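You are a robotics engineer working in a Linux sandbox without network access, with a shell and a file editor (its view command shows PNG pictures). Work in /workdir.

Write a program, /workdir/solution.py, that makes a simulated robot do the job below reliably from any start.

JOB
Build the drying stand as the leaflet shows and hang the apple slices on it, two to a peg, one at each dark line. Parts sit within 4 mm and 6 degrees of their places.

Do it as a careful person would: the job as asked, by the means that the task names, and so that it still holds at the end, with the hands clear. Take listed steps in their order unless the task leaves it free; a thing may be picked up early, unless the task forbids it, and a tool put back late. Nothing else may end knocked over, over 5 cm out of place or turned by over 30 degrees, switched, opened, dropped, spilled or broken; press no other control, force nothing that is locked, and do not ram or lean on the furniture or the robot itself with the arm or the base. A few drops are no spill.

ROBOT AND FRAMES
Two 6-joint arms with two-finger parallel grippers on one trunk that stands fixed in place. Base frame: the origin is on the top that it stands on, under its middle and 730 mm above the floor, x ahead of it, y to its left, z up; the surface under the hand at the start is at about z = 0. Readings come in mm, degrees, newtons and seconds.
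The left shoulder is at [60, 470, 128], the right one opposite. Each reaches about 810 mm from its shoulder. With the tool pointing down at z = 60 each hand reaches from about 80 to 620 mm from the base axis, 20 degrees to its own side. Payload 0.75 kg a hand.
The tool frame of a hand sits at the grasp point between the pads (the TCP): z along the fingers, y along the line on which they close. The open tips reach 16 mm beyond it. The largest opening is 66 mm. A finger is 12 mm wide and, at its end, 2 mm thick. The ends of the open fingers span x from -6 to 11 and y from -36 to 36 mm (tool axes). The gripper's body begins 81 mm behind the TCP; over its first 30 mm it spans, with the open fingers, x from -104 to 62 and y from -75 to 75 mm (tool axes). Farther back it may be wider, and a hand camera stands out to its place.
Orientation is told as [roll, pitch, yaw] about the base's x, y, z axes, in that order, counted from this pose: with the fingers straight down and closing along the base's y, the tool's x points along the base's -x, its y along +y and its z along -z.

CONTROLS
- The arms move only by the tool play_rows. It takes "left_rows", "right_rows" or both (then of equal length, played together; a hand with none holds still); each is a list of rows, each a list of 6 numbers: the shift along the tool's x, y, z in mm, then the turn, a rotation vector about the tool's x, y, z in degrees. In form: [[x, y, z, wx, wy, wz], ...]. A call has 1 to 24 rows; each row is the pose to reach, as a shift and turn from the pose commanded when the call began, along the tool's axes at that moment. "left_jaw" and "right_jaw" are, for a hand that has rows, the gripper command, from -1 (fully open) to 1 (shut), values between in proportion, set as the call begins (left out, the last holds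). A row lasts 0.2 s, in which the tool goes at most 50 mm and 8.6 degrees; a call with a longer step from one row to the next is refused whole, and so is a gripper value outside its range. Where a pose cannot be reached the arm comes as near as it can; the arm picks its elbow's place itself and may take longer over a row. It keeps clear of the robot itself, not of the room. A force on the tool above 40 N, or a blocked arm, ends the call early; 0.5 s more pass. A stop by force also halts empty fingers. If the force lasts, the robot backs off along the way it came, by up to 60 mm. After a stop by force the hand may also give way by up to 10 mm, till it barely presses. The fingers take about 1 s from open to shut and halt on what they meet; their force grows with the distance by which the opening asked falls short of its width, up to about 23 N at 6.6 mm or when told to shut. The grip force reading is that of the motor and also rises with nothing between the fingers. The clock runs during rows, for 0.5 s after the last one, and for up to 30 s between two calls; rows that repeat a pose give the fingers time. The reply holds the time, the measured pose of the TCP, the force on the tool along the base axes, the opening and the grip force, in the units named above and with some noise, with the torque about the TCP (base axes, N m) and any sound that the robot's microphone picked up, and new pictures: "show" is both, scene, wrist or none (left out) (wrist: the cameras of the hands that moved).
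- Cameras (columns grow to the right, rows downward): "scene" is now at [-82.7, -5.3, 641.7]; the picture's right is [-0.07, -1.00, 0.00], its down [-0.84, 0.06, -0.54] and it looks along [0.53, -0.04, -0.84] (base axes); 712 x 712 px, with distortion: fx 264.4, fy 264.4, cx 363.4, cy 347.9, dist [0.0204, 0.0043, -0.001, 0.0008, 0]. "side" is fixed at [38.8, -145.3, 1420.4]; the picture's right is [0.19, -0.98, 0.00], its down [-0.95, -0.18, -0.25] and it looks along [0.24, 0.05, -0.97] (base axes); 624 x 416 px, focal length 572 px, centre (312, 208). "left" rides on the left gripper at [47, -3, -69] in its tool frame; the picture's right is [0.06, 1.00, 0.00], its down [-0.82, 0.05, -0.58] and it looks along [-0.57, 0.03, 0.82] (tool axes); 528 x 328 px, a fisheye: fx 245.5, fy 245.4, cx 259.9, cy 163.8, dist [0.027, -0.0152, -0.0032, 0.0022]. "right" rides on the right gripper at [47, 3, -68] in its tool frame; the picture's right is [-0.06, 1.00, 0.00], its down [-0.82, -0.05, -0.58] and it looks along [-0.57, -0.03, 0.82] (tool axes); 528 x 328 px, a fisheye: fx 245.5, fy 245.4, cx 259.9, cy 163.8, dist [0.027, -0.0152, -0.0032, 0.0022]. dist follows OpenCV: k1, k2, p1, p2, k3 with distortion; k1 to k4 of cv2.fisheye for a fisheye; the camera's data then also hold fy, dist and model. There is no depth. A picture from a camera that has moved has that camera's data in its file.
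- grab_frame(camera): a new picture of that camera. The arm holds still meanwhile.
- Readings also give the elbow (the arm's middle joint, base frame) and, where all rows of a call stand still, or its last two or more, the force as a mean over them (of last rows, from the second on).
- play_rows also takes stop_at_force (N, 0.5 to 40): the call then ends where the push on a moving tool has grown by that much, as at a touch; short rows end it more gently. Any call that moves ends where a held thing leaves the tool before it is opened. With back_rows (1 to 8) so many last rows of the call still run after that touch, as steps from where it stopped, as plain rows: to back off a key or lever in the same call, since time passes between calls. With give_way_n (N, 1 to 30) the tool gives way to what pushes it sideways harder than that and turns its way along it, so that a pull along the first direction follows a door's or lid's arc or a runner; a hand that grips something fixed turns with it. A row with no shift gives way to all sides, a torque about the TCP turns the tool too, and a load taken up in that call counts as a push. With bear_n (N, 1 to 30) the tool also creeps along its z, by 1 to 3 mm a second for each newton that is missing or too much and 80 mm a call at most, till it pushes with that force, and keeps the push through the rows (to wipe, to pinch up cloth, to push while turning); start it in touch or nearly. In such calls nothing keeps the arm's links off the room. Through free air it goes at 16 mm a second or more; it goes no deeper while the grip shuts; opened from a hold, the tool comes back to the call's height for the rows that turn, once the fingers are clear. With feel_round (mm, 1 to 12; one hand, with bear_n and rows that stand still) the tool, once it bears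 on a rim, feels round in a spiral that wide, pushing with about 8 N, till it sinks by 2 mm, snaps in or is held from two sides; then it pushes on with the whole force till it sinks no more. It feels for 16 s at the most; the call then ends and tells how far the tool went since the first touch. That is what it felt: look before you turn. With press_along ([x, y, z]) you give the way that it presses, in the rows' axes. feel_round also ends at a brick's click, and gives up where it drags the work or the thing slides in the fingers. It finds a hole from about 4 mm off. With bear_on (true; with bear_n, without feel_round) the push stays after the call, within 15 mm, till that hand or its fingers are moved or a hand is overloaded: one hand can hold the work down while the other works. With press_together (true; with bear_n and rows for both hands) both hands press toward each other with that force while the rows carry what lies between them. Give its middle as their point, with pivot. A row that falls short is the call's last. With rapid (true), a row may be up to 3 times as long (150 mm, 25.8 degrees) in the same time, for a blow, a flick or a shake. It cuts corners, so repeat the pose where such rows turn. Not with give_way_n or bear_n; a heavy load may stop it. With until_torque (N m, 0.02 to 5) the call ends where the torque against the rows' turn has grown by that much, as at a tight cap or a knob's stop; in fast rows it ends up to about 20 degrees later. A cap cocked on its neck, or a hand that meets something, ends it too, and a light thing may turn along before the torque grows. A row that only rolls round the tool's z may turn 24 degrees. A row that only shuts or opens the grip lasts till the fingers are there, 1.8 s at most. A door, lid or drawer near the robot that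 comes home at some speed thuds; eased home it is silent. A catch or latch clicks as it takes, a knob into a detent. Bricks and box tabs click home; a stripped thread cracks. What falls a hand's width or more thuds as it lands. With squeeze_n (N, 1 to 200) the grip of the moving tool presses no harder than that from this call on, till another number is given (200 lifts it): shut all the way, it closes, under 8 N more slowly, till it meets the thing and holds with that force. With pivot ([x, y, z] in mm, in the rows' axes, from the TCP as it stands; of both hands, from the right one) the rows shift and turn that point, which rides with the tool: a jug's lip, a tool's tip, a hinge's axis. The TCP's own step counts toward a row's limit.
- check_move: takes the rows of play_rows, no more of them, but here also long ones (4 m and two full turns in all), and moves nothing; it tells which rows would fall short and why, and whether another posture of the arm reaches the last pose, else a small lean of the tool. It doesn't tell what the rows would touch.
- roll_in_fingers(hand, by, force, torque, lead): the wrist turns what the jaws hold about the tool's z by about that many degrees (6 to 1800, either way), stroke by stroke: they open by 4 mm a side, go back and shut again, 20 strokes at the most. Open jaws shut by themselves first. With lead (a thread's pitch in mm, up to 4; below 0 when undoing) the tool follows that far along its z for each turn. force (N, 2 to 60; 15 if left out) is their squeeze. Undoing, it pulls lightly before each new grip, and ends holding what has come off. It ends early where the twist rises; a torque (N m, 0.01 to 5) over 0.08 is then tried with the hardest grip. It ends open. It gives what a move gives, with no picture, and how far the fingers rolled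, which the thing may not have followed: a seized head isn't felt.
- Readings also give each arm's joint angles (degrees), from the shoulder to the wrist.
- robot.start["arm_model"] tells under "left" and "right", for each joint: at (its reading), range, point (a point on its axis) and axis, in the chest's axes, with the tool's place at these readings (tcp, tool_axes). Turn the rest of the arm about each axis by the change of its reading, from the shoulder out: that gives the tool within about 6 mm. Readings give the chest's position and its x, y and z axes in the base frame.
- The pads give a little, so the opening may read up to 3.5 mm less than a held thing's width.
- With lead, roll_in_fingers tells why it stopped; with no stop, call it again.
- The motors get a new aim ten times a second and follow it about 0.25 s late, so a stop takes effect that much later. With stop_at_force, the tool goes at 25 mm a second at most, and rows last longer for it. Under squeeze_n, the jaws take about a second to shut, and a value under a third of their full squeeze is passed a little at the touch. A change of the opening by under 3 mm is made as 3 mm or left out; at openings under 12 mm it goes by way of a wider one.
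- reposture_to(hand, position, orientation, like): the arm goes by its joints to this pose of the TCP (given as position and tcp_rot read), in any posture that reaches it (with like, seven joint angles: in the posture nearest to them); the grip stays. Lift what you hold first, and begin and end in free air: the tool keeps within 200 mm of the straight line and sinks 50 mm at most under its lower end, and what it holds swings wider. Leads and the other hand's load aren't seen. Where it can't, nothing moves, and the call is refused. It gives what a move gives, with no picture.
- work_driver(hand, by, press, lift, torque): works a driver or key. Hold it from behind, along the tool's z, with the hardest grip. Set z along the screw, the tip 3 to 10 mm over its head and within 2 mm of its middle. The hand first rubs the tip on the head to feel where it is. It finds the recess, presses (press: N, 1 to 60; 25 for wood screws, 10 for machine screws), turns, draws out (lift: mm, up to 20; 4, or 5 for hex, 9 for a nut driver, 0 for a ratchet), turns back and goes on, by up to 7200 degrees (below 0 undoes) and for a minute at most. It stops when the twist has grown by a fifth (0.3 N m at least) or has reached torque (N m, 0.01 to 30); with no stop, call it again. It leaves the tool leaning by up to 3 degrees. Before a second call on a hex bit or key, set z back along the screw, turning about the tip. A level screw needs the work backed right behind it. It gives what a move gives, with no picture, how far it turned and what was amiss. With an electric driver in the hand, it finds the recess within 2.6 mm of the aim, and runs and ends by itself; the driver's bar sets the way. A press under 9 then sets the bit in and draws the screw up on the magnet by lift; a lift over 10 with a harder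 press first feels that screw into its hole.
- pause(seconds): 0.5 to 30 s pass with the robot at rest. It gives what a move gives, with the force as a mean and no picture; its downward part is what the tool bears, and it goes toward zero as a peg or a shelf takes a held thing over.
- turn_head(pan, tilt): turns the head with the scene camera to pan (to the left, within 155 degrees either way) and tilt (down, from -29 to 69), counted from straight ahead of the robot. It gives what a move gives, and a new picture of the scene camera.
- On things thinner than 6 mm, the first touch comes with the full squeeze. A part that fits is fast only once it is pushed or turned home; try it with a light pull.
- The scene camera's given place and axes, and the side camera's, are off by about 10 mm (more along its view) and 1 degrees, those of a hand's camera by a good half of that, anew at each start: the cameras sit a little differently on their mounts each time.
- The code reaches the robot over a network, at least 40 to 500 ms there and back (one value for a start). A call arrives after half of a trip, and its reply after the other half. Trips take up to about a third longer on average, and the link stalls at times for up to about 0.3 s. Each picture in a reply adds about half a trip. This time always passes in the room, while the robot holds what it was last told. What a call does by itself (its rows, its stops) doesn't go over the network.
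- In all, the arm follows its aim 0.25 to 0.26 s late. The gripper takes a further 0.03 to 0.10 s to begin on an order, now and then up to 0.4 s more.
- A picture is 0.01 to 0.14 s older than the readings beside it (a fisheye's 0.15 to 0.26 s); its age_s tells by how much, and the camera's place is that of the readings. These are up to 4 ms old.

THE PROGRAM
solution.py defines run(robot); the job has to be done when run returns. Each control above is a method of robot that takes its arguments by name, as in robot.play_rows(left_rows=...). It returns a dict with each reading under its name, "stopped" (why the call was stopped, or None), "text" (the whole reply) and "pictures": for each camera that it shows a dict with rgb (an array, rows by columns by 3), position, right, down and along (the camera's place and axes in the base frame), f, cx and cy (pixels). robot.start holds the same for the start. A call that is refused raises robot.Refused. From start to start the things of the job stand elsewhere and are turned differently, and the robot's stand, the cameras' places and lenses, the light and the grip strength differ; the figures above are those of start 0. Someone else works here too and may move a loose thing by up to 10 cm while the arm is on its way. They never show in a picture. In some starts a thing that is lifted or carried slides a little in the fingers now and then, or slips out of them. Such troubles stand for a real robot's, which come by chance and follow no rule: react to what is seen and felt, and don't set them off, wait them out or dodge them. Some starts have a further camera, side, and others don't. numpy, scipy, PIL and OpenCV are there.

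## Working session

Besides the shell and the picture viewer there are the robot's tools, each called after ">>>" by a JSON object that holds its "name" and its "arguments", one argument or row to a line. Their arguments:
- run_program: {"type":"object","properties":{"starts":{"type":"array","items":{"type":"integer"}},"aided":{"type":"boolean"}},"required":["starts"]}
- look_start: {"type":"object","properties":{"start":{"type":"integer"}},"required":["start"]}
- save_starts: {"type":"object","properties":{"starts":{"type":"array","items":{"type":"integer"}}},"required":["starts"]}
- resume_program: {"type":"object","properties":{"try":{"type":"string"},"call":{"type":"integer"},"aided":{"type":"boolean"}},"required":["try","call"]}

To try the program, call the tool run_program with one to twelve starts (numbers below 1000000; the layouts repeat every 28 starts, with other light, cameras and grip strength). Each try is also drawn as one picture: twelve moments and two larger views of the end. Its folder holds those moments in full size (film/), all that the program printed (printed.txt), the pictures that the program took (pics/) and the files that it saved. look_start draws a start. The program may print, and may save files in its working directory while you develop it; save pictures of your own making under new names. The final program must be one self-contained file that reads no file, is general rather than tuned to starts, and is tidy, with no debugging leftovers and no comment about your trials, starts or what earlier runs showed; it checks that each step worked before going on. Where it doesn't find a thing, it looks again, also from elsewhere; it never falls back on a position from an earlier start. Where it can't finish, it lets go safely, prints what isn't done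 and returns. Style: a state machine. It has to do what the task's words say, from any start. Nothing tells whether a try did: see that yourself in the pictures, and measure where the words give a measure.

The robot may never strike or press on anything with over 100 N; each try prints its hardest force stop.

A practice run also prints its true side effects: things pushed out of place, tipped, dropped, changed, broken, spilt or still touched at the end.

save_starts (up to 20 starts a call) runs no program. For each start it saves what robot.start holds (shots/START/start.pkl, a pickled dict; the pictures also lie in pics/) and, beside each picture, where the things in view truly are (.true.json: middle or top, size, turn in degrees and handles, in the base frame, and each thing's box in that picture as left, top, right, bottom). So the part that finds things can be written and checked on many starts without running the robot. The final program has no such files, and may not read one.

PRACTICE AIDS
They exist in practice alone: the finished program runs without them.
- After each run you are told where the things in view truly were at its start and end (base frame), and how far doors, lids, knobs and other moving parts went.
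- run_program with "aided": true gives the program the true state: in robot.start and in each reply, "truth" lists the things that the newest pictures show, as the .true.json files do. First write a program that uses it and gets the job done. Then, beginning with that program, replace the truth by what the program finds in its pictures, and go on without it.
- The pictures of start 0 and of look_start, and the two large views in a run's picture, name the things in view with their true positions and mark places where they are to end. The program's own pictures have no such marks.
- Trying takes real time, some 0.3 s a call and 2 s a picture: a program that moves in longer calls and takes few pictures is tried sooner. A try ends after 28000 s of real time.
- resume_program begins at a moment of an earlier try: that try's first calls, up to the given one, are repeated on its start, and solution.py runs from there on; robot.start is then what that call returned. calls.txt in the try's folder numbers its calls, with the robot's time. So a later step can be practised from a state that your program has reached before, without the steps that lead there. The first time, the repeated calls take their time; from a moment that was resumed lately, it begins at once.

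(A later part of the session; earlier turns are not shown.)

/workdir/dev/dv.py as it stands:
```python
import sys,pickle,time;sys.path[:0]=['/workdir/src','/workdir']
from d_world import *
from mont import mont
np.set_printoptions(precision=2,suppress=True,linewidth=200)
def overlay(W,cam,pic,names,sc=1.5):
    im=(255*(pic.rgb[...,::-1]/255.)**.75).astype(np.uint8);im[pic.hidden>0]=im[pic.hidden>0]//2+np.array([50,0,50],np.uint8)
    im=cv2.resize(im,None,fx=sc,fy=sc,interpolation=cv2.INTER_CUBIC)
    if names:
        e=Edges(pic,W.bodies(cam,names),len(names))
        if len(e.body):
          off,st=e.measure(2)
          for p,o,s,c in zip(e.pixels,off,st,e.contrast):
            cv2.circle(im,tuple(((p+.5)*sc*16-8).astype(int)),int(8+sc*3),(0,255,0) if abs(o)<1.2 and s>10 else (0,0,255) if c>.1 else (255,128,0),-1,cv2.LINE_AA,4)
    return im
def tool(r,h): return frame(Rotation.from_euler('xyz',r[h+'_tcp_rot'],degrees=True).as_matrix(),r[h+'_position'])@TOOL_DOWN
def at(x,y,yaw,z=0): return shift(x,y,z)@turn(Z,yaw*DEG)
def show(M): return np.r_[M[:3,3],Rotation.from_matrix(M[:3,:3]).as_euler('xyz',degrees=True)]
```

```bash
cd /workdir; cat src/h_grips.py src/g_arms.py
```

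```text
from g_arms import *

# ---------------------------------------------------------------- places, grips and the choice between them

HANG = CORE_RADIUS - PEG_RADIUS
UP, FRONT = np.array([0, 0, 1.0]), np.array([0, -1.0, 0])
HALF_TURNS = turn(Z, np.array([0, np.pi]))
ROLLS = turn(Y, np.arange(0, 360, 15) * DEG)
SYMMETRIES = {"foot": HALF_TURNS[:1], "mast": HALF_TURNS, "bar": np.r_[HALF_TURNS, HALF_TURNS @ turn(X, np.pi)],
              "peg": ROLLS, "slice": np.r_[ROLLS, ROLLS @ HALF_TURNS[1]]}

# A part goes to its seat on the place named "on"; it meets that part "depth" before, coming from the side "out".
# It first stops "aside" of that line where it would hide its place from the hand's camera.
Place = collections.namedtuple("Place", "kind on seat out depth aside", defaults=[np.zeros(3)])
PLACES = {"socket": Place("mast", "ground", shift(0, SOCKET_Y, BOARD_TOP), UP, SOCKET_TOP - BOARD_TOP),
          "fork": Place("bar", "socket", shift(z=FORK_FLOOR + 15), UP, MAST_HEIGHT - FORK_FLOOR, 30 * FRONT)}
for hole, hole_x in enumerate(HOLES, 1):
    PLACES[f"hole {hole}"] = Place("peg", "fork", shift(hole_x, -12), FRONT, TENON)
    for row, line in zip(("inner", "outer"), DARK_LINES):
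        PLACES[f"{row} line of peg {hole}"] = Place("slice", f"hole {hole}", shift(0, -line, -HANG), FRONT,
                                                    PEG_LENGTH - line + SLICE_HALF)
SLANTS = collections.defaultdict(lambda: (0,), slice=(0, -20, 20))
# How far before its place a part first stops, by its slant; it slants only where room is short.
STAND_OFF = {0: 20, -20: 14, 20: 14}


def working_order(foot):
    """The places in the leaflet's order: far pegs first, and slices in turns that keep the bar in balance."""
    first, last = np.linalg.norm(carry(foot, [(HOLES[0], 0, 0), (HOLES[-1], 0, 0)]) - SHOULDER["right"], axis=1)
    holes = (1, 2, 3, 4) if first > last else (4, 3, 2, 1)
    return (["socket", "fork"] + [f"hole {hole}" for hole in holes]
            + [f"{row} line of peg {holes[i]}" for row in ("inner", "outer") for i in (2, 0, 3, 1)])


def way_in(place, copy, slant, out):
    """A part's pose on its base while it is so far out. A slice is held clear of its peg, and may start slanted."""
    offset = place.out * out + place.aside * (out >= place.depth + STAND_OFF[0]) + UP * HANG * (place.kind == "slice")
    return shift(*offset) @ place.seat @ copy @ turn(X, slant * DEG * np.clip(out / place.depth, 0, 1))


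# The tool's pose on a part, the part's width there, the opening to come with, and whether it leaves the joint free.
# Grips that differ only in how deep the part sits between the fingers are of one sort.
Grip = collections.namedtuple("Grip", "pose width opening cost fits sort")


def make_grip(point, side, lean, short, width, opening, cost, fits=True, way=UPRIGHT):
    """From above a part that lies this way, turned by side and leant about the closing line; short of the point."""
    pose = shift(*point) @ inverse(way) @ turn(Z, side * DEG) @ TOOL_DOWN @ turn(Y, lean * DEG) @ shift(z=-short)
    return Grip(pose, width, opening, cost, fits, (point, side, lean))


GRIPS = {
    "mast": [make_grip((0, 0, 124), 0, lean, 8, 36, 62, cost)
             for lean, cost in ((-30, 7), (-15, 0.5), (0, 0), (10, 1), (75, 3), (90, 3))]
    + [make_grip((0, 0, height), side, lean, 8, width, 62, 3, lean > 70)
       for height in (70, 95) for side, width in ((0, 36), (90, 24)) for lean in (-90, -60, 45, 60, 75, 90)],
    "bar": [make_grip((x, 0, 2), 0, lean, 8, 24, 52, abs(lean) / 30 + (x < 0) * 2)
            for x in (30, -30) for lean in (-45, -30, -15, 0, 15, 30, 45)]
    + [make_grip((x, 0, 0), 0, lean, 8, 30, 56, 5, False, ON_SIDE) for x in (35, -35) for lean in (-30, 0, 30)],
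    "peg": [make_grip((0, y, 0), side, lean, short, 11, 28, abs(lean - 40) / 25 + short / 4, y > -50)
            for y in (-21, -34, -74) for side in (-90, 90)
            for lean in (-35, -20, 0, 15, 30, 38, 45, 60) for short in (6, 12)],
    "slice": [make_grip((0, 0, 21), 0, lean, short, 8, 24, cost)
              for lean, short, cost in ((-30, 9, 2), (0, 9, 0), (30, 9, 2), (0, 13, 4))]
    + [make_grip((0, 0, 21.2), 0, lean, 14, 20, 30, 5, False, ON_SIDE) for lean in (-20, 0, 20)]}

Plan = collections.namedtuple("Plan", "cost hand grip copy slant", defaults=[None, 0])
PASSING, MISSING, PERSISTING = 8, 3, 10
LIFT = 45


def rate(space, tools, needs):
    """The cost of each row of tool poses, whose columns need these clearances; infinite where it can't be done."""
    joints = solve(space.hand, tools)
    room = leeway(joints).min(1)
    tightness = (np.maximum(25 - room, 0) / 8) ** 2 + np.maximum(9 - room, 0)
    costs = np.where(room > 0, tightness + tools[:, 0, Z, Z] + 1, np.inf)
    for column, need in enumerate(needs):
        alive = np.isfinite(costs)
        spare = space.clearance(joints[alive, column]) - need
        costs[alive] += np.where(spare > 0, (np.maximum(4 - spare, 0) / 3) ** 2, np.inf)
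    return costs


def rate_grips(world, hand, name, grips, poses):
    """The costs, by grip and row of poses, of holding a part at each pose of a row.

    The hand backs off from the first pose; the last one need only be within reach.
    """
    costs = np.full((len(grips), len(poses)), np.inf)
    for opening in {grip.opening for grip in grips}:
        chosen = [i for i, grip in enumerate(grips) if grip.opening == opening]
        tools = (poses @ np.array([grips[i].pose for i in chosen])[:, None, None]).reshape(-1, *poses.shape[1:])
        tools = np.concatenate([tools[:, :1] @ shift(z=np.array([-25, -60])), tools], 1)
        space = Space(world, hand, opening, world.family(name), other_arm=False)
        costs[chosen] = rate(space, tools, (1, 3) + (0.5,) * (poses.shape[1] - 1)).reshape(len(chosen), -1)
    return costs


def rate_takes(world, hand, name, grips):
    """The costs, by grip and symmetric copy, of lifting a part from where it is."""
    lifts = shift(z=np.array([0, LIFT, -3]))
    return rate_grips(world, hand, name, grips, lifts @ (world.pose(name) @ SYMMETRIES[kind_of(name)])[:, None])


def blindness(camera, grip):
    """The cost of a grip on a peg for how little a camera that sits so on the tool sees of the hole."""
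    shoulder, beyond = carry(inverse(grip.pose), [(0, 0, 0), (0, TENON + 14, 0)])[:, X]
    cut_off = beyond - camera[X, 3] - 3
    return 7 if beyond < shoulder else max(cut_off, 0) / 2 + 2 * max(cut_off - 14, 0)


def handicap(misses, hand, grips):
    """The costs of grips for each time that this hand has missed a place, and for doing so often with their sort."""
    return MISSING * misses[hand] + PERSISTING * np.array([max(misses[hand, grip.sort] - 2, 0) for grip in grips])


def rate_places(world, hand, name, grips, place, base, outs=None):
    """The costs, by grip, slant and symmetric copy, of bringing a part home; a hand on its side sees and aims badly."""
    tools = base @ place.seat @ SYMMETRIES[place.kind] @ np.array([grip.pose for grip in grips])[:, None]
    own = 8 * tools[..., Z, Y] ** 4 + [[0 if grip.fits else np.inf] for grip in grips]
    if place.kind == "peg":
        own += [[blindness(world.seat[hand + " camera"], grip)] for grip in grips]
    costs = []
    for slant in SLANTS[place.kind]:
        poses = [base @ way_in(place, SYMMETRIES[place.kind], slant, out)
                 for out in (*(outs or (0, place.depth, place.depth + STAND_OFF[slant])), -8)]
        costs.append(rate_grips(world, hand, name, grips, np.stack(poses, 1)) + abs(slant) / 8)
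    return np.stack(costs, 1) + own[:, None]


def crowding(kind, giver):
    """The costs, by a taker's grip and its symmetric copy, of its nearness to a giver that holds the part so."""
    distances = []
    for grip in GRIPS[kind]:
        balls = gripper_balls(grip.opening)
        tools = inverse(giver.pose) @ SYMMETRIES[kind] @ grip.pose
        distances.append((gripper_shape(giver.opening).distance(carry(tools, balls[:, :3])) - balls[:, 3]).min(-1))
    distances = np.array(distances)
    return np.where(distances > 10, (np.maximum(35 - distances, 0) / 10) ** 2, np.inf)


@functools.lru_cache(None)
def pair_costs(kind):
    return np.array([crowding(kind, grip).min(1) for grip in GRIPS[kind]])


def rate_onward(world, name, place, base, misses, passes):
    """The costs, by hand and grip, of getting a part home with so many hand-overs at the most."""
    grips = GRIPS[place.kind]
    own = np.array([grip.cost for grip in grips])
    costs = {hand: rate_places(world, hand, name, grips, place, base).min((1, 2)) + own + handicap(misses, hand, grips)
             for hand in HANDS}
    for _ in range(passes):
        costs = {hand: np.minimum(costs[hand], PASSING + own / 2 + (costs[OTHER[hand]] + pair_costs(place.kind)).min(1))
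                 for hand in HANDS}
    return costs


def plan_picking(world, name, place, base, misses):
    """The best way to pick a part for a place, where it goes with that hand or by way of the other."""
    grips, plans = GRIPS[place.kind], []
    for hand, onward in rate_onward(world, name, place, base, misses, 2).items():
        costs = rate_takes(world, hand, name, grips) + onward[:, None]
        best, copy = np.unravel_index(costs.argmin(), costs.shape)
        plans.append(Plan(costs.min(), hand, grips[best], SYMMETRIES[place.kind][copy]))
    return min(plans, key=lambda plan: plan.cost)


def plan_putting(world, hand, name, grip, place, base, misses):
    """The best way on for a part that a hand holds: with that hand, or with another grip of the other."""
    own = rate_places(world, hand, name, [grip], place, base)[0] + handicap(misses, hand, [grip])
    passing = PASSING + rate_onward(world, name, place, base, misses, 1)[OTHER[hand]] + crowding(place.kind, grip).min(1)
    slant, copy = np.unravel_index(own.argmin(), own.shape)
    return min(Plan(own.min(), hand, grip, SYMMETRIES[place.kind][copy], SLANTS[place.kind][slant]),
               Plan(passing.min(), OTHER[hand], GRIPS[place.kind][passing.argmin()]), key=lambda plan: plan.cost)


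def plan_retaking(world, name, place, base):
    """The best way to take hold of a part that sits near its seat."""
    grips, plans = GRIPS[place.kind], []
    poses = shift(z=np.array([0, -3])) @ (world.pose(name) @ SYMMETRIES[place.kind])[:, None]
    for hand in HANDS:
        costs = (rate_grips(world, hand, name, grips, poses) + [[grip.cost] for grip in grips]
                 + rate_places(world, hand, name, grips, place, base, [0])[:, 0])
        best, copy = np.unravel_index(costs.argmin(), costs.shape)
        plans.append(Plan(costs.min(), hand, grips[best], SYMMETRIES[place.kind][copy]))
    return min(plans, key=lambda plan: plan.cost)


def plan_laying(world, hand, name, grip, homes):
    """A pose to leave a held part at: one of these, or else on a free spot of the table."""
    kind = kind_of(name)
    spots = np.array(list(itertools.product(range(180, 560, 60), range(-480, 500, 80), (10,))), float)
    others = [other for other in world.things() if other != name]
    apart = [SHAPES[kind_of(other)].distance(carry(inverse(world.pose(other)), spots)) for other in others]
    room = np.min([inside_outline(world.outline, spots), *apart], 0)
    spots = spots[np.argsort(abs(np.linalg.norm(spots - SHOULDER[hand], axis=1) - 400) / 4 - np.minimum(room, 150))[:5]]
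    ways = lying(kind, UPRIGHT) if kind == "slice" else LYING[kind]
    laid = [shift(*spot[:2]) @ turn(Z, yaw * DEG) @ way for spot in spots for yaw in range(0, 360, 45) for way in ways]
    for choices in filter(len, (homes, *(shift(z=drop) @ laid for drop in (0, 7, 15, 25, 40)))):
        poses = (np.array(choices)[:, None] @ SYMMETRIES[kind]).reshape(-1, 4, 4)
        costs = rate_grips(world, hand, name, [grip], shift(z=np.array([0, LIFT, -3])) @ poses[:, None])[0]
        if np.isfinite(costs.min()):
            return poses[costs.argmin()]
    return None


ATTITUDES = np.array([turn(Z, way * DEG) @ turn(Y, tilt * DEG) @ turn(Z, (roll - way) * DEG) @ TOOL_DOWN
                      for tilt in (0, 20, 40, 60) for way in range(0, 360, 30 if tilt else 360)
                      for roll in range(0, 360, 30)])
SIGHT = np.array([-np.sin(20 * DEG), 0, np.cos(20 * DEG)])


def plan_view(world, hand, point, distance, side):
    """A tool pose whose camera sees a point from that far, and as nearly as may be from that side."""
    sights = ATTITUDES[:, :3, :3] @ SIGHT
    tools = frame(position=point - distance * sights) @ ATTITUDES @ shift(*-world.seat[hand + " camera"][:3, 3])
    space = Space(world, hand, world.opening[hand])
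    costs = (rate(space, tools[:, None], (TRAVEL_MARGIN + 8,)) + 20 * (1 + sights @ unit(np.array(side, float)))
             + np.linalg.norm((solve(hand, tools) - world.joints[hand]) * JOINT_LEVERS, axis=1) / 300)
    for best in np.argsort(costs)[:40]:
        eye = shift(*(distance * sights[best] - point))
        depth, _ = cast([(shape, eye @ pose) for shape, pose in space.bodies], sights[best][None])
        if np.isfinite(costs[best]) and depth[0] > distance - 50:
            return tools[best]
    return None


def plan_meeting(world, giver, name, held, grip):
    """Where two hands best meet with a part: the giver's tool pose and the taker's symmetric copy of its grip."""
    taker, kind = OTHER[giver], kind_of(name)
    holds = world.seat[name] @ SYMMETRIES[kind] @ grip.pose
    crowded = crowding(kind, held)[[other is grip for other in GRIPS[kind]]][0]
    spots = shift(*np.array(list(itertools.product((260, 340), (-60, 60), (250, 310)))).T)
    gives = (spots[:, None] @ ATTITUDES).reshape(-1, 4, 4)
    costs = rate(Space(world, giver, world.opening[giver], other_arm=False), gives[:, None], (30,))
    chosen = np.argsort(costs)[:300]
    gives, costs = gives[chosen], costs[chosen, None] + crowded
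    takes = (gives[:, None] @ holds)[np.isfinite(costs)]
    costs[np.isfinite(costs)] += rate(Space(world, taker, grip.opening, [name], other_arm=False),
                                      np.stack([takes, takes @ shift(z=-60)], 1), (25, 25))
    best, copy = np.unravel_index(costs.argmin(), costs.shape)
    return (gives[best], SYMMETRIES[kind][copy]) if np.isfinite(costs[best, copy]) else None
from f_plan import *

# ---------------------------------------------------------------- moving and looking

FRICTION = np.array([0.3, 0.5, 0.38, 0.16, 0.12, 0.3]) * DEG
STILL = 0.12 / JOINT_LEVERS
OPEN, MOST_ROWS = 66, 24
CAMERA_MOUNT = spread((3.6, 3.6, 6.5), 0.4)
HEAD_MOUNT = spread((7, 7, 12), 0.8)


class Trouble(Exception):
    """A step did not go as planned."""


def read_tool(reply, hand):
    rotation = Rotation.from_euler("xyz", reply[hand + "_tcp_rot"], degrees=True).as_matrix()
    return frame(rotation, reply[hand + "_position"]) @ TOOL_DOWN


class Drive:
    """Learns how far each soft joint stays off its command: by a bias, and by friction against its way."""

    def __init__(self, hand):
        self.hand, self.command, self.aim, self.way = hand, None, None, np.zeros(6)
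        self.play = np.c_[np.zeros(6), FRICTION]
        self.cov = np.tile(np.diag([0.3, 0.08]) ** 2 * DEG ** 2, (6, 1, 1))

    def command_for(self, joints, way):
        return joints - sag(self.hand, joints) - self.play[:, 0] + way * self.play[:, 1]

    def learn(self, before, after, moving):
        travel = abs(after - before) + 0.3 * np.linalg.norm(after - before)
        self.cov += np.diag([1, 0.03]) * (0.025 * DEG + 0.3 * DEG * np.sqrt(np.minimum(travel, 0.5)))[:, None, None] ** 2
        rows = np.c_[np.ones(6), -self.way]
        surprise = self.command_for(after, self.way) - self.command
        lever = np.einsum("jab,jb->ja", self.cov, rows)
        gain = moving[:, None] * lever / ((lever * rows).sum(1) + (0.08 * DEG) ** 2)[:, None]
        self.play += gain * surprise[:, None]
        self.play[:, 1] = np.clip(self.play[:, 1], 0.2 * FRICTION, 3 * FRICTION)
        self.cov -= gain[:, :, None] * lever[:, None]


class Body:
    """The robot's arms, grippers and cameras, in terms of where the tools truly are."""

    def __init__(self, robot, world):
        self.robot, self.world = robot, world
        self.drives = {hand: Drive(hand) for hand in HANDS}
        self.read(robot.start)

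    def read(self, reply):
        self.reply = reply
        for hand in HANDS:
            self.world.read_joints(hand, solve(hand, read_tool(reply, hand)))
            self.world.opening[hand] = reply[hand + "_grip_width"]

    def anchor(self, hand, joints):
        """Commands a posture outright, so that the command is known again."""
        drive = self.drives[hand]
        command = drive.command_for(joints, 0)
        tool = forward(hand, command)
        angles = Rotation.from_matrix((tool @ TOOL_DOWN)[:3, :3]).as_euler("xyz", degrees=True)
        self.read(self.robot.reposture_to(hand=hand, position=tool[:3, 3].tolist(), orientation=angles.tolist(),
                                          like=np.insert(command * MIRROR[hand] / DEG, 2, 0).tolist()))
        drive.command, drive.aim, drive.way = command, joints, np.zeros(6)

    def play(self, hand, commands, **options):
        """Sends commands for the joints as rows for the tool."""
        drive = self.drives[hand]
        for first in range(0, len(commands), MOST_ROWS):
            part = np.array(commands[first:first + MOST_ROWS])
            steps = inverse(forward(hand, drive.command)) @ forward(hand, part)
            rows = [(untwist(step) / np.repeat([1, DEG], 3)).tolist() for step in steps]
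            self.read(self.robot.play_rows(**{hand + "_rows": rows}, **options))
            drive.command = part[-1]
            if self.reply["stopped"] or "out of reach" in self.reply["text"]:
                drive.command = None
                raise Trouble(f"the {hand} arm was stopped: {self.reply['stopped'] or 'out of reach'}")

    def follow(self, hand, postures, speed, free=True):
        """Moves through postures, as the joints should read them, by at most speed mm in a row.

        A free move starts from where the arm is and teaches its drive; one in contact goes on from the last aim.
        """
        drive = self.drives[hand]
        if drive.command is None:
            self.anchor(hand, self.world.joints[hand])
        before = self.world.joints[hand]
        commands, moving = [drive.command], np.zeros(6, bool)
        for last, joints in zip([before if free else drive.aim, *postures], postures):
            if leeway(joints) < min(-2.5, leeway(last) - 0.5):
                raise Trouble(f"the {hand} arm can't reach there")
            moving |= abs(joints - last) > STILL
            drive.way = np.where(abs(joints - last) > STILL, np.sign(joints - last), drive.way * moving)
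            commands.append(drive.command_for(joints, drive.way))
        drive.aim = postures[-1]
        self.play(hand, paced(hand, np.array(commands), speed) + [commands[-1]] * 2)
        if free:
            drive.learn(before, self.world.joints[hand], moving)

    def slide(self, hand, tool, speed=12, free=True):
        """Moves the tool straight to a pose."""
        start = self.world.true_tool(hand, self.world.joints[hand] if free else self.drives[hand].aim)
        self.follow(hand, [self.world.joints_for(hand, pose) for pose in between(start, tool)], speed, free)

    def settle(self, hand, tool, spot=np.eye(4), within=(0.7, 0.7, 1.2)):
        """Slides to a pose and corrects what the soft joints leave, till a spot of the tool is within so many mm."""
        for attempt in range(10):
            miss = untwist(inverse(tool @ spot) @ self.world.pose(hand) @ spot)
            if max(np.linalg.norm(miss[:3] / within), np.linalg.norm(miss[3:]) / (0.6 * DEG)) < 1 + attempt / 10:
                break
            self.slide(hand, tool)

    def creep(self, hand, tool, spot, within):
        """Goes on toward a pose with no joint turning back, so that none jumps about within its play.

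        The errors of a spot of the tool are weighed against each other by the twist that is within bounds.
        """
        drive, joints = self.drives[hand], self.world.joints[hand]
        miss = untwist(inverse(self.world.pose(hand) @ spot) @ tool @ spot)
        motion = adjoint(inverse(spot)) @ jacobian(hand, joints) * drive.way
        step = drive.way * nnls(motion / within[:, None], miss / within)[0]
        drive.play[:, 0] += drive.command_for(joints, drive.way) - drive.command
        drive.aim, command = joints + step, drive.command + step
        self.play(hand, paced(hand, np.array([drive.command, command]), 3) + [command] * 2)

    def travel(self, hand, tool):
        """Moves the tool to a pose on a way that keeps clear of everything."""
        world = self.world
        route = Space(world, hand, world.opening[hand]).route(solve(hand, world.pose(hand)), solve(hand, tool))
        if route is None:
            raise Trouble(f"the {hand} arm finds no free way")
        way = np.concatenate([np.linspace(a, b, int(abs(b - a).max() / 0.15) + 2)[1:] for a, b in zip(route, route[1:])])
        postures = [world.joints_for(hand, pose) for pose in forward(hand, way)]
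        self.follow(hand, postures, 28 if world.children(hand) else 40)

    def relax(self, hand):
        """Takes the pull off the joints, so that the arm stays where it is."""
        self.drives[hand].aim = self.world.joints[hand]
        self.follow(hand, [self.world.joints[hand]], 12, False)

    def grip(self, hand, opening, squeeze=200):
        jaw = {hand + "_jaw": max(1 - 2 * opening / OPEN, -1)}
        self.play(hand, [self.drives[hand].command] * 5, squeeze_n=squeeze, **jaw)

    def picture(self, camera):
        """A picture from the head, or from a hand that stands still."""
        if camera == "scene":
            picture = Picture(self.robot.grab_frame(camera=camera)["pictures"][camera])
            self.world.head = picture.pose
            return picture
        hand = self.world.parent[camera]
        self.play(hand, [self.drives[hand].command], show="wrist")
        picture = Picture(self.reply["pictures"][hand])
        picture.hide_fingers(inverse(self.world.seat[camera]), self.world.opening[hand])
        return picture


def paced(hand, commands, speed):
    """Rows along a path of commands that start and end gently."""
    tools = forward(hand, commands)
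    steps = [max(distance, 6.5 * angle, 1e-6) for distance, angle in map(gap, tools, tools[1:])]
    along = np.r_[0, np.cumsum(np.maximum(steps, abs(np.diff(commands, axis=0)).max(1) * 200))]
    count = int(np.ceil(along[-1] / speed)) + 2 * (along[-1] > 2 * speed)
    strides = np.minimum(np.minimum(np.arange(1, count + 1), np.arange(count, 0, -1)) / 3, 1)
    marks = np.cumsum(strides) / strides.sum() * along[-1]
    return list(np.stack([np.interp(marks, along, column) for column in commands.T], 1))
```

```bash
cd /workdir; sed -n 288,442p src/i_job.py
```

```text
    def note_miss(self):
        self.misses[self.goal].update([self.hand, (self.hand, self.grip.sort)])

    def engage(self, out):
        """Notes that the part meets its place, so far out, and returns the state that brings it home."""
        self.engaged, self.seen_in, self.stalls, self.failed = True, self.place.depth - out, 0, None
        return State.THREAD if self.place.kind == "slice" else State.PUSH

    def gauge(self):
        """Looks how far out the part still is after it has touched its place; once in, it keeps to the line it found."""
        self.shake(self.base)
        self.unsettle(self.part, 0.3)
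        self.expect(self.hand, self.base, self.part)
        out, across = self.from_seat(self.part)
        self.seen_in = self.place.depth - out
        if self.place.kind == "peg" and self.seen_in > 4:
            self.offset = np.clip(across, -2.5, 2.5)
        return out

    def wiggle(self, tool):
        """Circles the pushed part about the way in, and twists a peg as far as the arm may, to free it from the rim."""
        world, seat = self.world, self.world.seat[self.part] @ inverse(self.plan.copy)
        across, postures = np.cross(self.place.out, (1, 0, 0)), []
        for phase in np.linspace(0, 4 * np.pi, 25):
            size = min(phase, 4 * np.pi - phase, 2) / 2
            sway = shift(*1.5 * size * (np.cos(phase) * across + (np.sin(phase), 0, 0)))
            for degrees in (10, 6, 3, 0) if self.place.kind == "peg" else (0,):
                joints = world.joints_for(self.hand, tool @ seat @ sway @ turn(Y, degrees * DEG * np.sin(phase / 2))
                                          @ inverse(seat))
                if leeway(joints) > 3:
                    break
            postures.append(joints)
        self.body.follow(self.hand, postures, 12 if self.place.kind == "peg" else 2, False)

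    # ------------------------------------------------------------ states: getting to know the table

    def prepare(self):
        """Learns where each hand's camera sits from the fingers in its picture, and clears the head's view."""
        world, body, start = self.world, self.body, self.body.robot.start
        world.put("scene", "head", np.eye(4), HEAD_MOUNT)
        for hand in HANDS:
            picture = Picture(start["pictures"][hand])
            world.put(hand + " camera", hand, inverse(read_tool(start, hand)) @ picture.pose, CAMERA_MOUNT)
            world.match(hand + " camera", picture, [hand])
        for hand in HANDS:
            body.anchor(hand, solve(hand, shift(*world.pose(hand)[:2, 3], PARKED[hand][Z, 3]) @ TOOL_DOWN))
            body.slide(hand, PARKED[hand], 40)
        body.robot.turn_head(**GAZES[0])
        return State.SURVEY

    def survey(self):
        """Finds, from the head, all that is not known yet or has been moved."""
        world, picture = self.world, self.body.picture("scene")
        astray = [name for name in FOUND_YAWS if name not in world.seat or world.parent[name] is None
                  and world.match("scene", picture, world.family(name)).get(name, 1) < IN_PLACE]
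        for name in {"mast", "bar"} & {*astray} & {*world.seat}:
            astray.remove(name)
            self.lose(name)
        search = Search(picture, world.pose("scene"))
        outline = search.table_outline()
        search.keep_to(outline)
        if "leaflet" not in world.seat:
            leaflet = search.leaflet()
            if leaflet is None:
                raise Trouble("the leaflet is nowhere to be seen")
            world.lay_table(outline)
            world.put("leaflet", None, leaflet, spread(1, 1))
        search.blank(world, [name for name in world.things() if self.root(name) not in astray + self.lost])
        for name in astray:
            old = world.seat.get(name)
            found = find([search], name, LYING[name][:1])
            if not found:
                raise Trouble(f"the {name} is nowhere to be seen")
            seats = [found[0] @ turn(Z, yaw * DEG) for yaw in FOUND_YAWS[name]]
            if old is not None:
                seats = [min(seats + [seat @ HALF_TURNS[1] for seat in seats], key=lambda seat: gap(old, seat)[1])]
            for child, seat in STORED.get(name, {}).items() if old is None else ():
                world.put(child, name, seat, STORED_PLAY[name])
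            world.choose("scene", picture, name, None, seats, lying_doubt(found[0], 20, 12 if name == "mast" else 3))
            search.eye = world.pose("scene")
            search.blank(world, world.family(name))
        if not world.children("foot"):
            self.find_socket("scene", picture)
        if self.goal:
            return State.CHOOSE
        self.fit_leaflet("scene", picture, 20)
        return State.TOUR

    def tour(self):
        """Looks at the things from close by, which also teaches the arms' errors."""
        world, body = self.world, self.body
        for hand, sights in (("left", ("rest", "foot", "rest")), ("right", ("rack", "foot", "bar", "foot"))):
            for number, name in enumerate(sights):
                point = world.pose(name)[:3, 3] + 20 * UP
                side = unit(SHOULDER[hand] - point) * (0.6, 0.6, 0) + UP + turn(Z, 2.0 * number)[:3, 0] * 0.5
                tool = plan_view(world, hand, point, 230 if number else 320, side)
                if tool is None:
                    continue
                body.travel(hand, tool)
                camera, seat = hand + " camera", world.seat[name]
                picture = body.picture(camera)
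                if name == "foot":
                    self.find_socket(camera, picture)
                elif number:
                    world.match(camera, picture, world.family(name))
                else:
                    seats = [seat @ turn(Z, yaw * DEG) for yaw in FOUND_YAWS[name]]
                    world.choose(camera, picture, name, None, seats, lying_doubt(seat, 8, 2))
                for other in FOUND_YAWS:
                    if other != name:
                        world.match(camera, picture, world.family(other))
                self.fit_leaflet(camera, picture, 10)
                picture.hidden[:] = 0
                world.match(camera, picture, [hand])
            self.park(hand)
        self.order = working_order(world.pose("foot"))
        return State.CHOOSE

    # ------------------------------------------------------------ states: one part after the other

    def choose(self):
        """Settles what is in doubt first; then takes the next empty place, with a look over the stand between stages."""
        if self.hand:
            return State.DECIDE
        if self.unchecked or self.lost:
            return State.CHECK if self.unchecked else State.SEEK
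        for self.goal in self.order:
            if self.goal not in self.filled:
                first_slice = self.place.kind == "slice" and "slice" not in map(kind_of, self.filled.values())
                return State.INSPECT if first_slice and not self.inspected else State.PICK
        return State.FINISH if self.inspected else State.INSPECT

    def pick(self):
        """Lifts the nearest spare part that can be brought to the place; strays go first."""
        world = self.world
        spare = [name for name in world.things() if kind_of(name) == self.place.kind and name not in self.filled.values()]
        for name in sorted(spare, key=lambda name: (world.parent[name] in STORED, remoteness(world.pose(name)))):
            self.part, self.plan = name, plan_picking(world, name, self.place, world.pose(self.base), self.misses[self.goal])
            if np.isfinite(self.plan.cost):
                break
        else:
            raise Trouble(f"no hand can bring a {self.place.kind} to the {self.goal}")
        self.park(OTHER[self.plan.hand])
        self.origin = self.take()
        self.body.slide(self.hand, shift(z=LIFT) @ world.pose(self.hand))
        self.expect(self.hand, self.part)
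        return State.DECIDE

    def decide(self):
        """Chooses between bringing the held part, passing it to the other hand and putting it down."""
        self.plan = self.way_on()
        if np.isinf(self.plan.cost):
            return State.PUT_DOWN
        return State.BRING if self.plan.hand == self.hand else State.HAND_OVER
```

```bash
cd /workdir; for s in 0 9 5; do echo "== $s"; grep -n -i -E "trouble|drop|not done|SEEK|lost" runs/041_start$s/log.txt | head -60; done; cat dev/exp5.py
```

```text
== 0
1:will drop at ['hole 4', 'outer line of peg 3', 'socket']
100:DROPPED mast [345. 268.  57.]
101:Trouble in HAND_OVER: dropped on purpose
114:== c49 t116 real175 SEEK mast socket None
500:DROPPED peg0 [386. 128. 110.]
501:Trouble in BRING: dropped on purpose
509:== c286 t642 real699 SEEK peg0 hole 4 None
552:Trouble in PICK: the peg0 is not where it should be
560:== c304 t689 real750 SEEK peg0 hole 4 None
790:Trouble in PICK: the fingers missed the peg0
799:== c342 t805 real896 SEEK peg0 hole 4 None
883:Trouble in PICK: the peg0 is not where it should be
892:== c366 t877 real951 SEEK peg0 hole 4 None
967:Trouble in PICK: no hand can bring a peg to the hole 4
975:== c384 t940 real1009 SEEK peg0 hole 4 None
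1055:Trouble in PICK: the peg0 is not where it should be
1064:== c406 t1006 real1065 SEEK peg0 hole 4 None
1155:Trouble in PICK: the peg0 is not where it should be
1163:== c423 t1056 real1115 SEEK peg0 hole 4 None
1254:Trouble in PICK: no hand can bring a peg to the hole 4
1262:== c438 t1103 real1159 SEEK peg0 hole 4 None
1342:Trouble in PICK: the peg0 is not where it should be
1350:== c463 t1187 real1219 SEEK peg0 hole 4 None
1425:Trouble in PICK: no hand can bring a peg to the hole 4
1433:== c477 t1230 real1256 SEEK peg0 hole 4 None
1520:Trouble in PICK: no hand can bring a peg to the hole 4
== 9
1:will drop at ['hole 2', 'inner line of peg 4', 'fork']
140:DROPPED bar [ 485. -140.  215.]
141:Trouble in BRING: dropped on purpose
150:== c79 t172 real227 SEEK bar fork None
285:DROPPED peg2 [491.  56. 182.]
286:Trouble in BRING: dropped on purpose
294:== c181 t405 real510 SEEK peg2 hole 2 None
374:Trouble in PICK: the peg2 is not where it should be
382:== c201 t468 real559 SEEK peg2 hole 2 None
475:Trouble in PICK: the peg2 is not where it should be
483:== c220 t525 real611 SEEK peg2 hole 2 None
588:Trouble in PICK: the peg2 is not where it should be
596:== c242 t593 real675 SEEK peg2 hole 2 None
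687:Trouble in PICK: the peg2 is not where it should be
695:== c262 t654 real740 SEEK peg2 hole 2 None
788:Trouble in PICK: the peg2 is not where it should be
796:== c280 t706 real813 SEEK peg2 hole 2 None
903:Trouble in PICK: the fingers missed the peg2
905:Trouble in RECOVER: the right arm was stopped: out of reach
907:Trouble in RECOVER: the right arm was stopped: out of reach
916:== c323 t797 real909 SEEK peg2 hole 2 None
1010:Trouble in PICK: the peg2 is not where it should be
1018:== c340 t844 real950 SEEK peg2 hole 2 None
1116:Trouble in PICK: the fingers missed the peg2
== 5
1:will drop at ['hole 3', 'inner line of peg 4', 'fork']
141:DROPPED bar [ 175. -137.  140.]
142:Trouble in BRING: dropped on purpose
151:== c80 t161 real252 SEEK bar fork None
359:DROPPED peg1 [ 367. -139.  164.]
360:Trouble in BRING: dropped on purpose
368:== c227 t484 real628 SEEK peg1 hole 3 None
463:Trouble in PICK: the peg1 is not where it should be
472:== c249 t539 real679 SEEK peg1 hole 3 None
581:Trouble in PICK: the peg1 is not where it should be
589:== c269 t595 real737 SEEK peg1 hole 3 None
683:Trouble in PICK: the peg1 is not where it should be
691:== c291 t666 real809 SEEK peg1 hole 3 None
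811:Trouble in PICK: the peg1 is not where it should be
820:== c312 t723 real890 SEEK peg1 hole 3 None
1136:DROPPED slice3 [ 491. -404.  460.]
1137:Trouble in BRING: dropped on purpose
1145:== c508 t1128 real1278 SEEK slice3 inner line of peg 4 None
"""practice only: opens the fingers in the middle of a carry, to exercise the recovery"""
import hook,numpy as np,os,re
J=hook.J
def run(robot,kinds=('peg','slice')):
    seed=int(re.search(r'start(\d+)',os.getcwd()).group(1)) if 'start' in os.getcwd() else int(abs(robot.start['left_position'][0]*1000))
    R=np.random.default_rng(seed);st={}
    def tweak(job):
        goals=[]
        for k in kinds+(('mast',),('bar',),(),())[seed%4]:
            g=[g for g in J.PLACES if J.PLACES[g].kind==k];goals.append(g[R.integers(len(g))])
        hook.P('will drop at',goals)
        p0,t0=J.Body.play,J.Body.travel
        def travel(b,hand,tool):
            st['on']=job.goal in goals and job.hand==hand and job.state in(J.State.BRING,J.State.HAND_OVER) and (job.state is J.State.BRING or R.random()<.5)
            try: t0(b,hand,tool)
            finally: st['on']=False
        def play(b,hand,commands,**o):
            if not st.get('on') or len(commands)<8: return p0(b,hand,commands,**o)
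            st['on']=False;goals.remove(job.goal);k=int(R.integers(1,len(commands)-4))
            p0(b,hand,commands[:k]);p0(b,hand,commands[k:k+3],**{hand+'_jaw':-.5});b.grip(hand,0)
            hook.P('DROPPED',job.part,b.world.pose(job.part)[:3,3].round());b.drives[hand].command=None
            raise J.Trouble('dropped on purpose')
        J.Body.play,J.Body.travel=play,travel
    hook.run(robot,tweak=tweak)
```

```bash
cd /workdir; sed -n 285,600p runs/041_start9/log.txt | cut -c1-170 | grep -v -E "^\s+(match|travel|slide)" | head -150
```

```text
DROPPED peg2 [491.  56. 182.]
Trouble in BRING: dropped on purpose
== c171 t386 real497 RECOVER peg2 hole 2 left
      c180 l moved 446.4 miss 2.79 mm 0.81 deg [ 0.2  -0.51 -0.1   0.05 -0.13 -0.12] [ 1 -1  1 -1  1 -1]
== c180 t405 real508 SURVEY peg2 hole 2 None
   m164 c181 s foot:0.99 mast:0.76 bar:0.96 p3:0.76
   m165 c181 s rack:0.81 s0:0.68 s1:0.71 s2:0.63 s3:0.72 s4:0.69 s5:0.70 s6:0.63 s7:0.75
   m166 c181 s rest:0.92 p0:0.90 p1:0.79
== c181 t405 real510 CHOOSE peg2 hole 2 None
== c181 t405 real510 SEEK peg2 hole 2 None
      c184 l moved 346.7 miss 4.54 mm 0.72 deg [-0.09  0.69 -0.2   0.18  0.15 -0.17] [-1  1  1 -1 -1 -1]
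   m167 c185 l rest:0.77 p0:0.98 p1:0.98
   m168 c185 l rack:1.00 s1:0.80 s2:0.58 s3:0.99 s7:0.35
   m169 c185 l foot:0.99 mast:0.85 bar:1.00 p3:0.94
      c186 l moved 115.2 miss 0.48 mm 0.27 deg [ 0.1  -0.19  0.24 -0.27 -0.19  0.14] [-1  1 -1  1  1 -1]
   m170 c187 l rest:0.89 p0:0.95 p1:0.94
   m171 c187 l 
   m172 c187 l foot:1.00 bar:0.83 p3:0.99
      c189 l moved 98.2 miss 1.58 mm 0.21 deg [-0.21 -0.05  0.28  0.2  -0.41 -0.19] [ 1 -1  1 -1 -1  1]
   m173 c190 l rest:0.96 p0:1.00 p1:1.00
   m174 c190 l rack:0.85 s0:0.84 s3:0.90 s4:0.89 s5:0.81
   m175 c190 l foot:1.00 mast:0.84 bar:0.95 p3:0.92
   m176 c190 m p2:0.30
   m177 c190 m p2:0.67
   m178 c190 m p2:0.01
   m179 c190 m p2:0.11
   m180 c190 m p2:0.67
   m181 c190 m p2:0.01
   m182 c190 m p2:0.00
   m183 c190 m p2:0.67
   m184 c190 m p2:0.05
   m185 c190 m p2:0.07
   m186 c190 m p2:0.62
   m187 c190 m p2:0.00
   m188 c190 m p2:0.04
   m189 c190 m 
   m190 c190 m p2:0.30
   m191 c190 m p2:0.11
   m192 c190 m 
   m193 c190 m p2:0.42
   m194 c190 m p2:0.26
   m195 c190 m 
   m196 c190 m p2:0.25
   m197 c190 m p2:0.19
   m198 c190 m 
   m199 c190 m p2:0.24
   m200 c190 m p2:0.15
   m201 c190 m p2:0.49
   m202 c190 m p2:0.64
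   m203 c190 m p2:0.00
   m204 c190 m p2:0.49
   m205 c190 m p2:0.64
   m206 c190 m p2:0.48
   m207 c190 m p2:0.69
   m208 c190 m p2:0.59
   m209 c190 m p2:0.48
   m210 c190 m p2:0.69
   m211 c190 m p2:0.55
   m212 c190 m 
   m213 c190 m p2:0.82
   m214 c190 m p2:0.55
   m215 c190 m 
   m216 c190 m p2:0.82
   m217 c190 m p2:0.62
   m218 c190 m p2:0.61
   m219 c190 m p2:0.75
   m220 c190 m p2:0.66
   m221 c190 m p2:0.45
   m222 c190 m 
   m223 c190 m p2:0.03
   m224 c190 m p2:0.01
   m225 c190 m 
   m226 c190 m p2:0.14
   m227 c190 m p2:0.02
   m228 c190 m 
   m229 c190 m p2:0.14
   m230 c190 m p2:0.02
   m231 c190 m 
   m232 c190 m p2:0.20
   m233 c190 m p2:0.02
   m234 c190 m 
   m235 c190 m p2:0.19
== c190 t432 real539 CHOOSE peg2 hole 2 None
== c190 t432 real539 PICK peg2 hole 2 None
      c192 l moved 398.3 miss 2.83 mm 0.20 deg [ 0.29 -0.23 -0.27 -0.01  0.32  0.33] [ 1 -1  1  1  1 -1]
      c194 r moved 457.7 miss 1.58 mm 0.48 deg [ 0.03  0.32 -0.24 -0.09  0.22 -0.29] [ 1  1 -1 -1 -1  1]
   m236 c195 r p2:0.00
   m237 c195 r p2:0.00
   m238 c195 r p2:0.00
Trouble in PICK: the peg2 is not where it should be
== c195 t457 real552 RECOVER peg2 hole 2 None
      c199 r moved 457.0 miss 1.64 mm 0.27 deg [ 0.29 -0.22  0.06  0.09 -0.1   0.32] [-1 -1  1  1  1 -1]
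== c200 t468 real557 SURVEY peg2 hole 2 None
   m239 c201 s foot:0.99 mast:0.79 bar:0.94 p3:0.77
   m240 c201 s rack:0.81 s0:0.74 s1:0.77 s2:0.64 s3:0.73 s4:0.72 s5:0.64 s6:0.59 s7:0.72
   m241 c201 s rest:0.96 p0:0.90 p1:0.82
== c201 t468 real559 CHOOSE peg2 hole 2 None
== c201 t468 real559 SEEK peg2 hole 2 None
      c205 r moved 369.3 miss 1.83 mm 0.28 deg [-0.06  0.13  0.14  0.09 -0.23  0.12] [ 1  1 -1  1 -1 -1]
   m242 c206 r rest:0.78 p0:0.88 p1:0.98
   m243 c206 r 
   m244 c206 r foot:1.00 p3:0.90
      c207 r moved 167.8 miss 2.38 mm 0.51 deg [-0.06  0.45 -0.33  0.25  0.23 -0.3 ] [ 1 -1  1 -1 -1  1]
   m245 c208 r rest:0.60
   m246 c208 r rest:0.73
   m247 c208 r rest:0.78
   m248 c208 r rack:0.94 s0:0.79 s1:0.83 s2:0.75 s3:0.65 s5:0.83 s6:0.87 s7:0.66
   m249 c208 r foot:0.98 mast:0.98 bar:0.99
      c209 r moved 117.5 miss 2.12 mm 0.30 deg [-0.16 -0.09  0.18 -0.18  0.05  0.06] [-1 -1  1  1 -1  1]
   m250 c210 r rest:0.94 p0:0.83 p1:1.00
   m251 c210 r 
   m252 c210 r foot:0.98 mast:0.92 bar:0.99 p3:0.96
   m253 c210 m p2:0.55
   m254 c210 m p2:0.00
   m255 c210 m p2:0.15
   m256 c210 m p2:0.52
   m257 c210 m p2:0.14
   m258 c210 m p2:0.13
   m259 c210 m p2:0.49
   m260 c210 m p2:0.00
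   m261 c210 m p2:0.61
   m262 c210 m p2:0.51
   m263 c210 m p2:0.00
   m264 c210 m p2:0.60
   m265 c210 m p2:0.06
   m266 c210 m p2:0.05
   m267 c210 m p2:0.19
   m268 c210 m p2:0.06
   m269 c210 m p2:0.05
   m270 c210 m p2:0.18
   m271 c210 m p2:0.06
   m272 c210 m p2:0.10
   m273 c210 m p2:0.15
   m274 c210 m p2:0.06
   m275 c210 m p2:0.10
   m276 c210 m p2:0.16
   m277 c210 m p2:0.02
   m278 c210 m p2:0.05
   m279 c210 m p2:0.04
   m280 c210 m p2:0.03
   m281 c210 m p2:0.06
   m282 c210 m p2:0.04
   m283 c210 m p2:0.04
   m284 c210 m p2:0.02
   m285 c210 m 
   m286 c210 m p2:0.02
   m287 c210 m p2:0.09
   m288 c210 m 
   m289 c210 m p2:0.01
   m290 c210 m p2:0.41
```

```bash
cd /workdir; cat dev/hook.py; cat dev/lk.py; ls runs/041_start9 runs/041_start9/lk | head -80
```

```text
"""development wrapper: checkpoints, look dumps, terse log"""
import sys,os,glob,pickle,time,traceback
sys.path[:0]=['/workdir/src','/workdir/dev','/workdir']
import numpy as np, i_job as J
from dv import overlay,show
import cv2
class Rec:
    def __init__(s,r): s.r=r;s.start=r.start;s.Refused=r.Refused;s.n=0;s.log=[];s.clock=r.start['clock'];s.truth=None
    def __getattr__(s,name):
        f=getattr(s.r,name)
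        def g(**k):
            r=f(**k);s.n+=1;s.clock=r.get('clock',s.clock)
            if r.get('truth'): s.truth=r['truth']
            s.log.append((s.n,name,k,{a:b for a,b in r.items() if a not in('pictures','arm_model')}));return r
        return g
F=None
def P(*a): print(*a,file=F);F.flush()
def run(robot,stop=None,dump=True,tweak=None):
    global F
    F=open('log.txt','w');rec=Rec(robot);job=None;os.makedirs('ck',exist_ok=True);os.makedirs('lk',exist_ok=True)
    if robot.start['clock']>0.05:
        for f in sorted(glob.glob('/workdir/runs/*/ck/*.pkl'),key=os.path.getmtime,reverse=True):
            if abs(float(f.split('_')[-1][:-4])-robot.start['clock'])<0.06:
                rec.n,job=pickle.load(open(f,'rb'))
                if np.allclose(job.body.reply['right_position'],robot.start.get('right_position',job.body.reply['right_position']),atol=1): break
                job=None
        if job is None: print('no checkpoint',robot.start['clock']);return
        job.body.robot=rec;P('resumed',f)
    else: job=J.Job(rec)
    m0=J.World.match;cnt=[0]
    def match(W,cam,pic,names,*a,**k):
        before=pickle.dumps(W) if dump else None;t=time.time()
        sup=m0(W,cam,pic,names,*a,**k);cnt[0]+=1
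        P('   m%d c%d %s'%(cnt[0],rec.n,cam[0]),' '.join('%s:%.2f'%(n.replace('slice','s').replace('peg','p'),v) for n,v in sup.items()))
        if dump and (not a or dump>1):
            if not hasattr(pic,'file'):
                pic.file=os.path.abspath('lk/p%03d.pkl'%cnt[0]);d=dict(pic.__dict__,blurred={},rgb=pic.rgb.astype(np.uint8));pickle.dump(d,open(pic.file,'wb'))
            pickle.dump((before,cam,pic.file,names,{k:v for k,v in zip('p s e'.split(),W.state()[:3])},rec.truth),open('lk/m%03d.pkl'%cnt[0],'wb'))
        return sup
    J.World.match=match;J.print=P
    l0=J.Drive.learn
    def learn(d,b,a,mv):
        e=J.untwist(J.inverse(J.forward(d.hand,d.aim))@J.forward(d.hand,a))
        P('      c%d %s moved %.1f miss %.2f mm %.2f deg'%(rec.n,d.hand[0],J.gap(J.forward(d.hand,b),J.forward(d.hand,a))[0],np.linalg.norm(e[:3]),np.linalg.norm(e[3:])/J.DEG),((a-d.aim)/J.DEG).round(2),d.way.astype(int));l0(d,b,a,mv)
    J.Drive.learn=learn
    def offset(j): return J.untwist(J.inverse(j.world.pose(j.base)@j.place.seat)@j.world.pose(j.part)@J.inverse(j.plan.copy)@J.shift(*J.TIPS[j.place.kind]))/np.repeat([1,J.DEG],3)-np.r_[J.TIPS[j.place.kind],0,0,0]
    g0=J.Job.gauge
    def gauge(j):
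        r=g0(j);P('    ',offset(j).round(1),j.body.reply[j.hand+'_wrist_force']);return r
    J.Job.gauge=gauge
    l1=J.Job.locate
    def locate(j,h):
        r=l1(j,h);P('seated' if r>=J.IN_PLACE else 'unseen',(J.untwist(J.inverse(j.place.seat)@j.world.seat[j.part])/np.repeat([1,J.DEG],3)).round(1));return r
    J.Job.locate=locate
    if tweak: tweak(job)
    t0=time.time()
    try:
        while job.state!=J.State.DONE:
            job.body.robot=None;job.picture=None;job.body.reply={k:v for k,v in job.body.reply.items() if k!='pictures' or job.state==J.State.PREPARE}
            pickle.dump((rec.n,job),open('ck/%04d_%s_%.1f.pkl'%(rec.n,job.state.name,rec.clock),'wb'));job.body.robot=rec
            P('== c%d t%.0f real%.0f %s %s %s %s'%(rec.n,rec.clock,time.time()-t0,job.state.name,job.part,job.goal,job.hand))
            if stop and stop(job): break
            if job.state in(J.State.PUSH,J.State.THREAD): P('push',offset(job).round(1))
            job.step()
    except Exception: P(traceback.format_exc());print(traceback.format_exc()[-400:])
    pickle.dump(rec.log,open('calls.pkl','wb'))
    P('undone',job.undone());print('undone',job.undone(),'end',job.state.name,len(job.filled)-1,'calls',rec.n,'real %.0f'%(time.time()-t0))
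"""python lk.py RUN scale cols [crop=x0,y0,x1,y1] m1 m2r(raw) m3n(rematch) ..."""
from dv import *
import i_job,glob
def load(run,m):
    d=glob.glob(f'/workdir/runs/{run}*')[0]
    before,cam,pf,names,after,truth=pickle.load(open(f'{d}/lk/m{m:03d}.pkl','rb'));W=pickle.loads(before)
    if "outline" not in W.__dict__: W.lay_table(W.table if W.table is not None else 2000.0*np.array([(-1,-1),(-1,1),(1,1),(1,-1)]))
    p=Picture.__new__(Picture);p.__dict__=pickle.load(open(pf,'rb'));p.rgb=p.rgb.astype(np.float32)
    return W,cam,p,names,after,truth
if __name__=='__main__':
    run,sc,cols=sys.argv[1],float(sys.argv[2]),int(sys.argv[3]);ims=[];crop=None;lab=[]
    for a in sys.argv[4:]:
        if a.startswith('crop='): crop=[int(int(v)*sc) for v in a[5:].split(',')];continue
        W,cam,p,names,after,truth=load(run,int(a.rstrip('rnb')))
        if a[-1]=='n': print(a,{k:round(v,2) for k,v in W.match(cam,p,names).items()})
        elif a[-1]!='b': W.parent,W.seat,W.error=after['p'],after['s'],after['e']
        if a[-1]=='r': p.hidden[:]=0
        im=overlay(W,cam,p,[] if a[-1]=='r' else [n for n in W.things() if n!='leaflet'],sc)
        ims.append(im[crop[1]:crop[3],crop[0]:crop[2]] if crop else im);lab.append(a)
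    mont(ims,'/workdir/v/a.png',cols,1,labels=lab)
runs/041_start9:
calls.pkl
calls.txt
ck
film
film.png
lk
log.txt
pics
printed.txt
solution.py

runs/041_start9/lk:
m001.pkl
m002.pkl
m016.pkl
m017.pkl
m021.pkl
m022.pkl
m023.pkl
m024.pkl
m026.pkl
m027.pkl
m028.pkl
m029.pkl
m030.pkl
m031.pkl
m032.pkl
m034.pkl
m035.pkl
m036.pkl
m037.pkl
m038.pkl
m039.pkl
m041.pkl
m044.pkl
m045.pkl
m046.pkl
m047.pkl
m049.pkl
m050.pkl
m051.pkl
m052.pkl
m053.pkl
m054.pkl
m055.pkl
m057.pkl
m058.pkl
m059.pkl
m060.pkl
m061.pkl
m062.pkl
m064.pkl
m065.pkl
m066.pkl
m067.pkl
m068.pkl
m069.pkl
m070.pkl
m072.pkl
m073.pkl
m074.pkl
m075.pkl
m076.pkl
m077.pkl
m078.pkl
m079.pkl
m080.pkl
m081.pkl
m082.pkl
m083.pkl
m084.pkl
m085.pkl
m086.pkl
m087.pkl
m088.pkl
m089.pkl
m090.pkl
m091.pkl
m092.pkl
```

```bash
cd /workdir/dev; ls ../runs/041_start9/lk | tr '\n' ' ' | cut -c1000-2500; python lk.py 041_start9 1.3 2 164 169 172 175 238 244 249 252
```

```text
m155.pkl m156.pkl m157.pkl m158.pkl m159.pkl m160.pkl m161.pkl m162.pkl m163.pkl m164.pkl m165.pkl m166.pkl m167.pkl m168.pkl m169.pkl m170.pkl m171.pkl m172.pkl m173.pkl m174.pkl m175.pkl m236.pkl m237.pkl m238.pkl m239.pkl m240.pkl m241.pkl m242.pkl m243.pkl m244.pkl m245.pkl m246.pkl m247.pkl m248.pkl m249.pkl m250.pkl m251.pkl m252.pkl m325.pkl m326.pkl m327.pkl m328.pkl m329.pkl m330.pkl m331.pkl m332.pkl m333.pkl m334.pkl m335.pkl m336.pkl m337.pkl m338.pkl m339.pkl m340.pkl m341.pkl m426.pkl m427.pkl m428.pkl m429.pkl m430.pkl m431.pkl m432.pkl m433.pkl m434.pkl m435.pkl m436.pkl m437.pkl m438.pkl m439.pkl m440.pkl m513.pkl m514.pkl m515.pkl m516.pkl m517.pkl m518.pkl m519.pkl m520.pkl m521.pkl m522.pkl m523.pkl m524.pkl m525.pkl m526.pkl m527.pkl m528.pkl m529.pkl m602.pkl m603.pkl m604.pkl m605.pkl m606.pkl m607.pkl m608.pkl m609.pkl m610.pkl m611.pkl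 m612.pkl m613.pkl m614.pkl m615.pkl m616.pkl m617.pkl m690.pkl m691.pkl m692.pkl m693.pkl m694.pkl m695.pkl m696.pkl m697.pkl m698.pkl m699.pkl m700.pkl m701.pkl m702.pkl m703.pkl m704.pkl m705.pkl m706.pkl m707.pkl m708.pkl m709.pkl m710.pkl m783.pkl m784.pkl m785.pkl m786.pkl m787.pkl m788.pkl m789.pkl m790.pkl m791.pkl m792.pkl m793.pkl m794.pkl m795.pkl m796.pkl m797.pkl m798.pkl m871.pkl m872.pkl m873.pkl m874.pkl m875.pkl m876.pkl p001.pkl p002.pkl p016.pkl p021.pkl p027.pkl p035.pkl p044.pkl p050.pkl p058.pkl p065.pkl p073.pkl p074.pkl p075.pkl p076.pkl p078.pkl p080.pkl p082.pkl p084.pkl p086.pkl p088.pkl p089.pk
```

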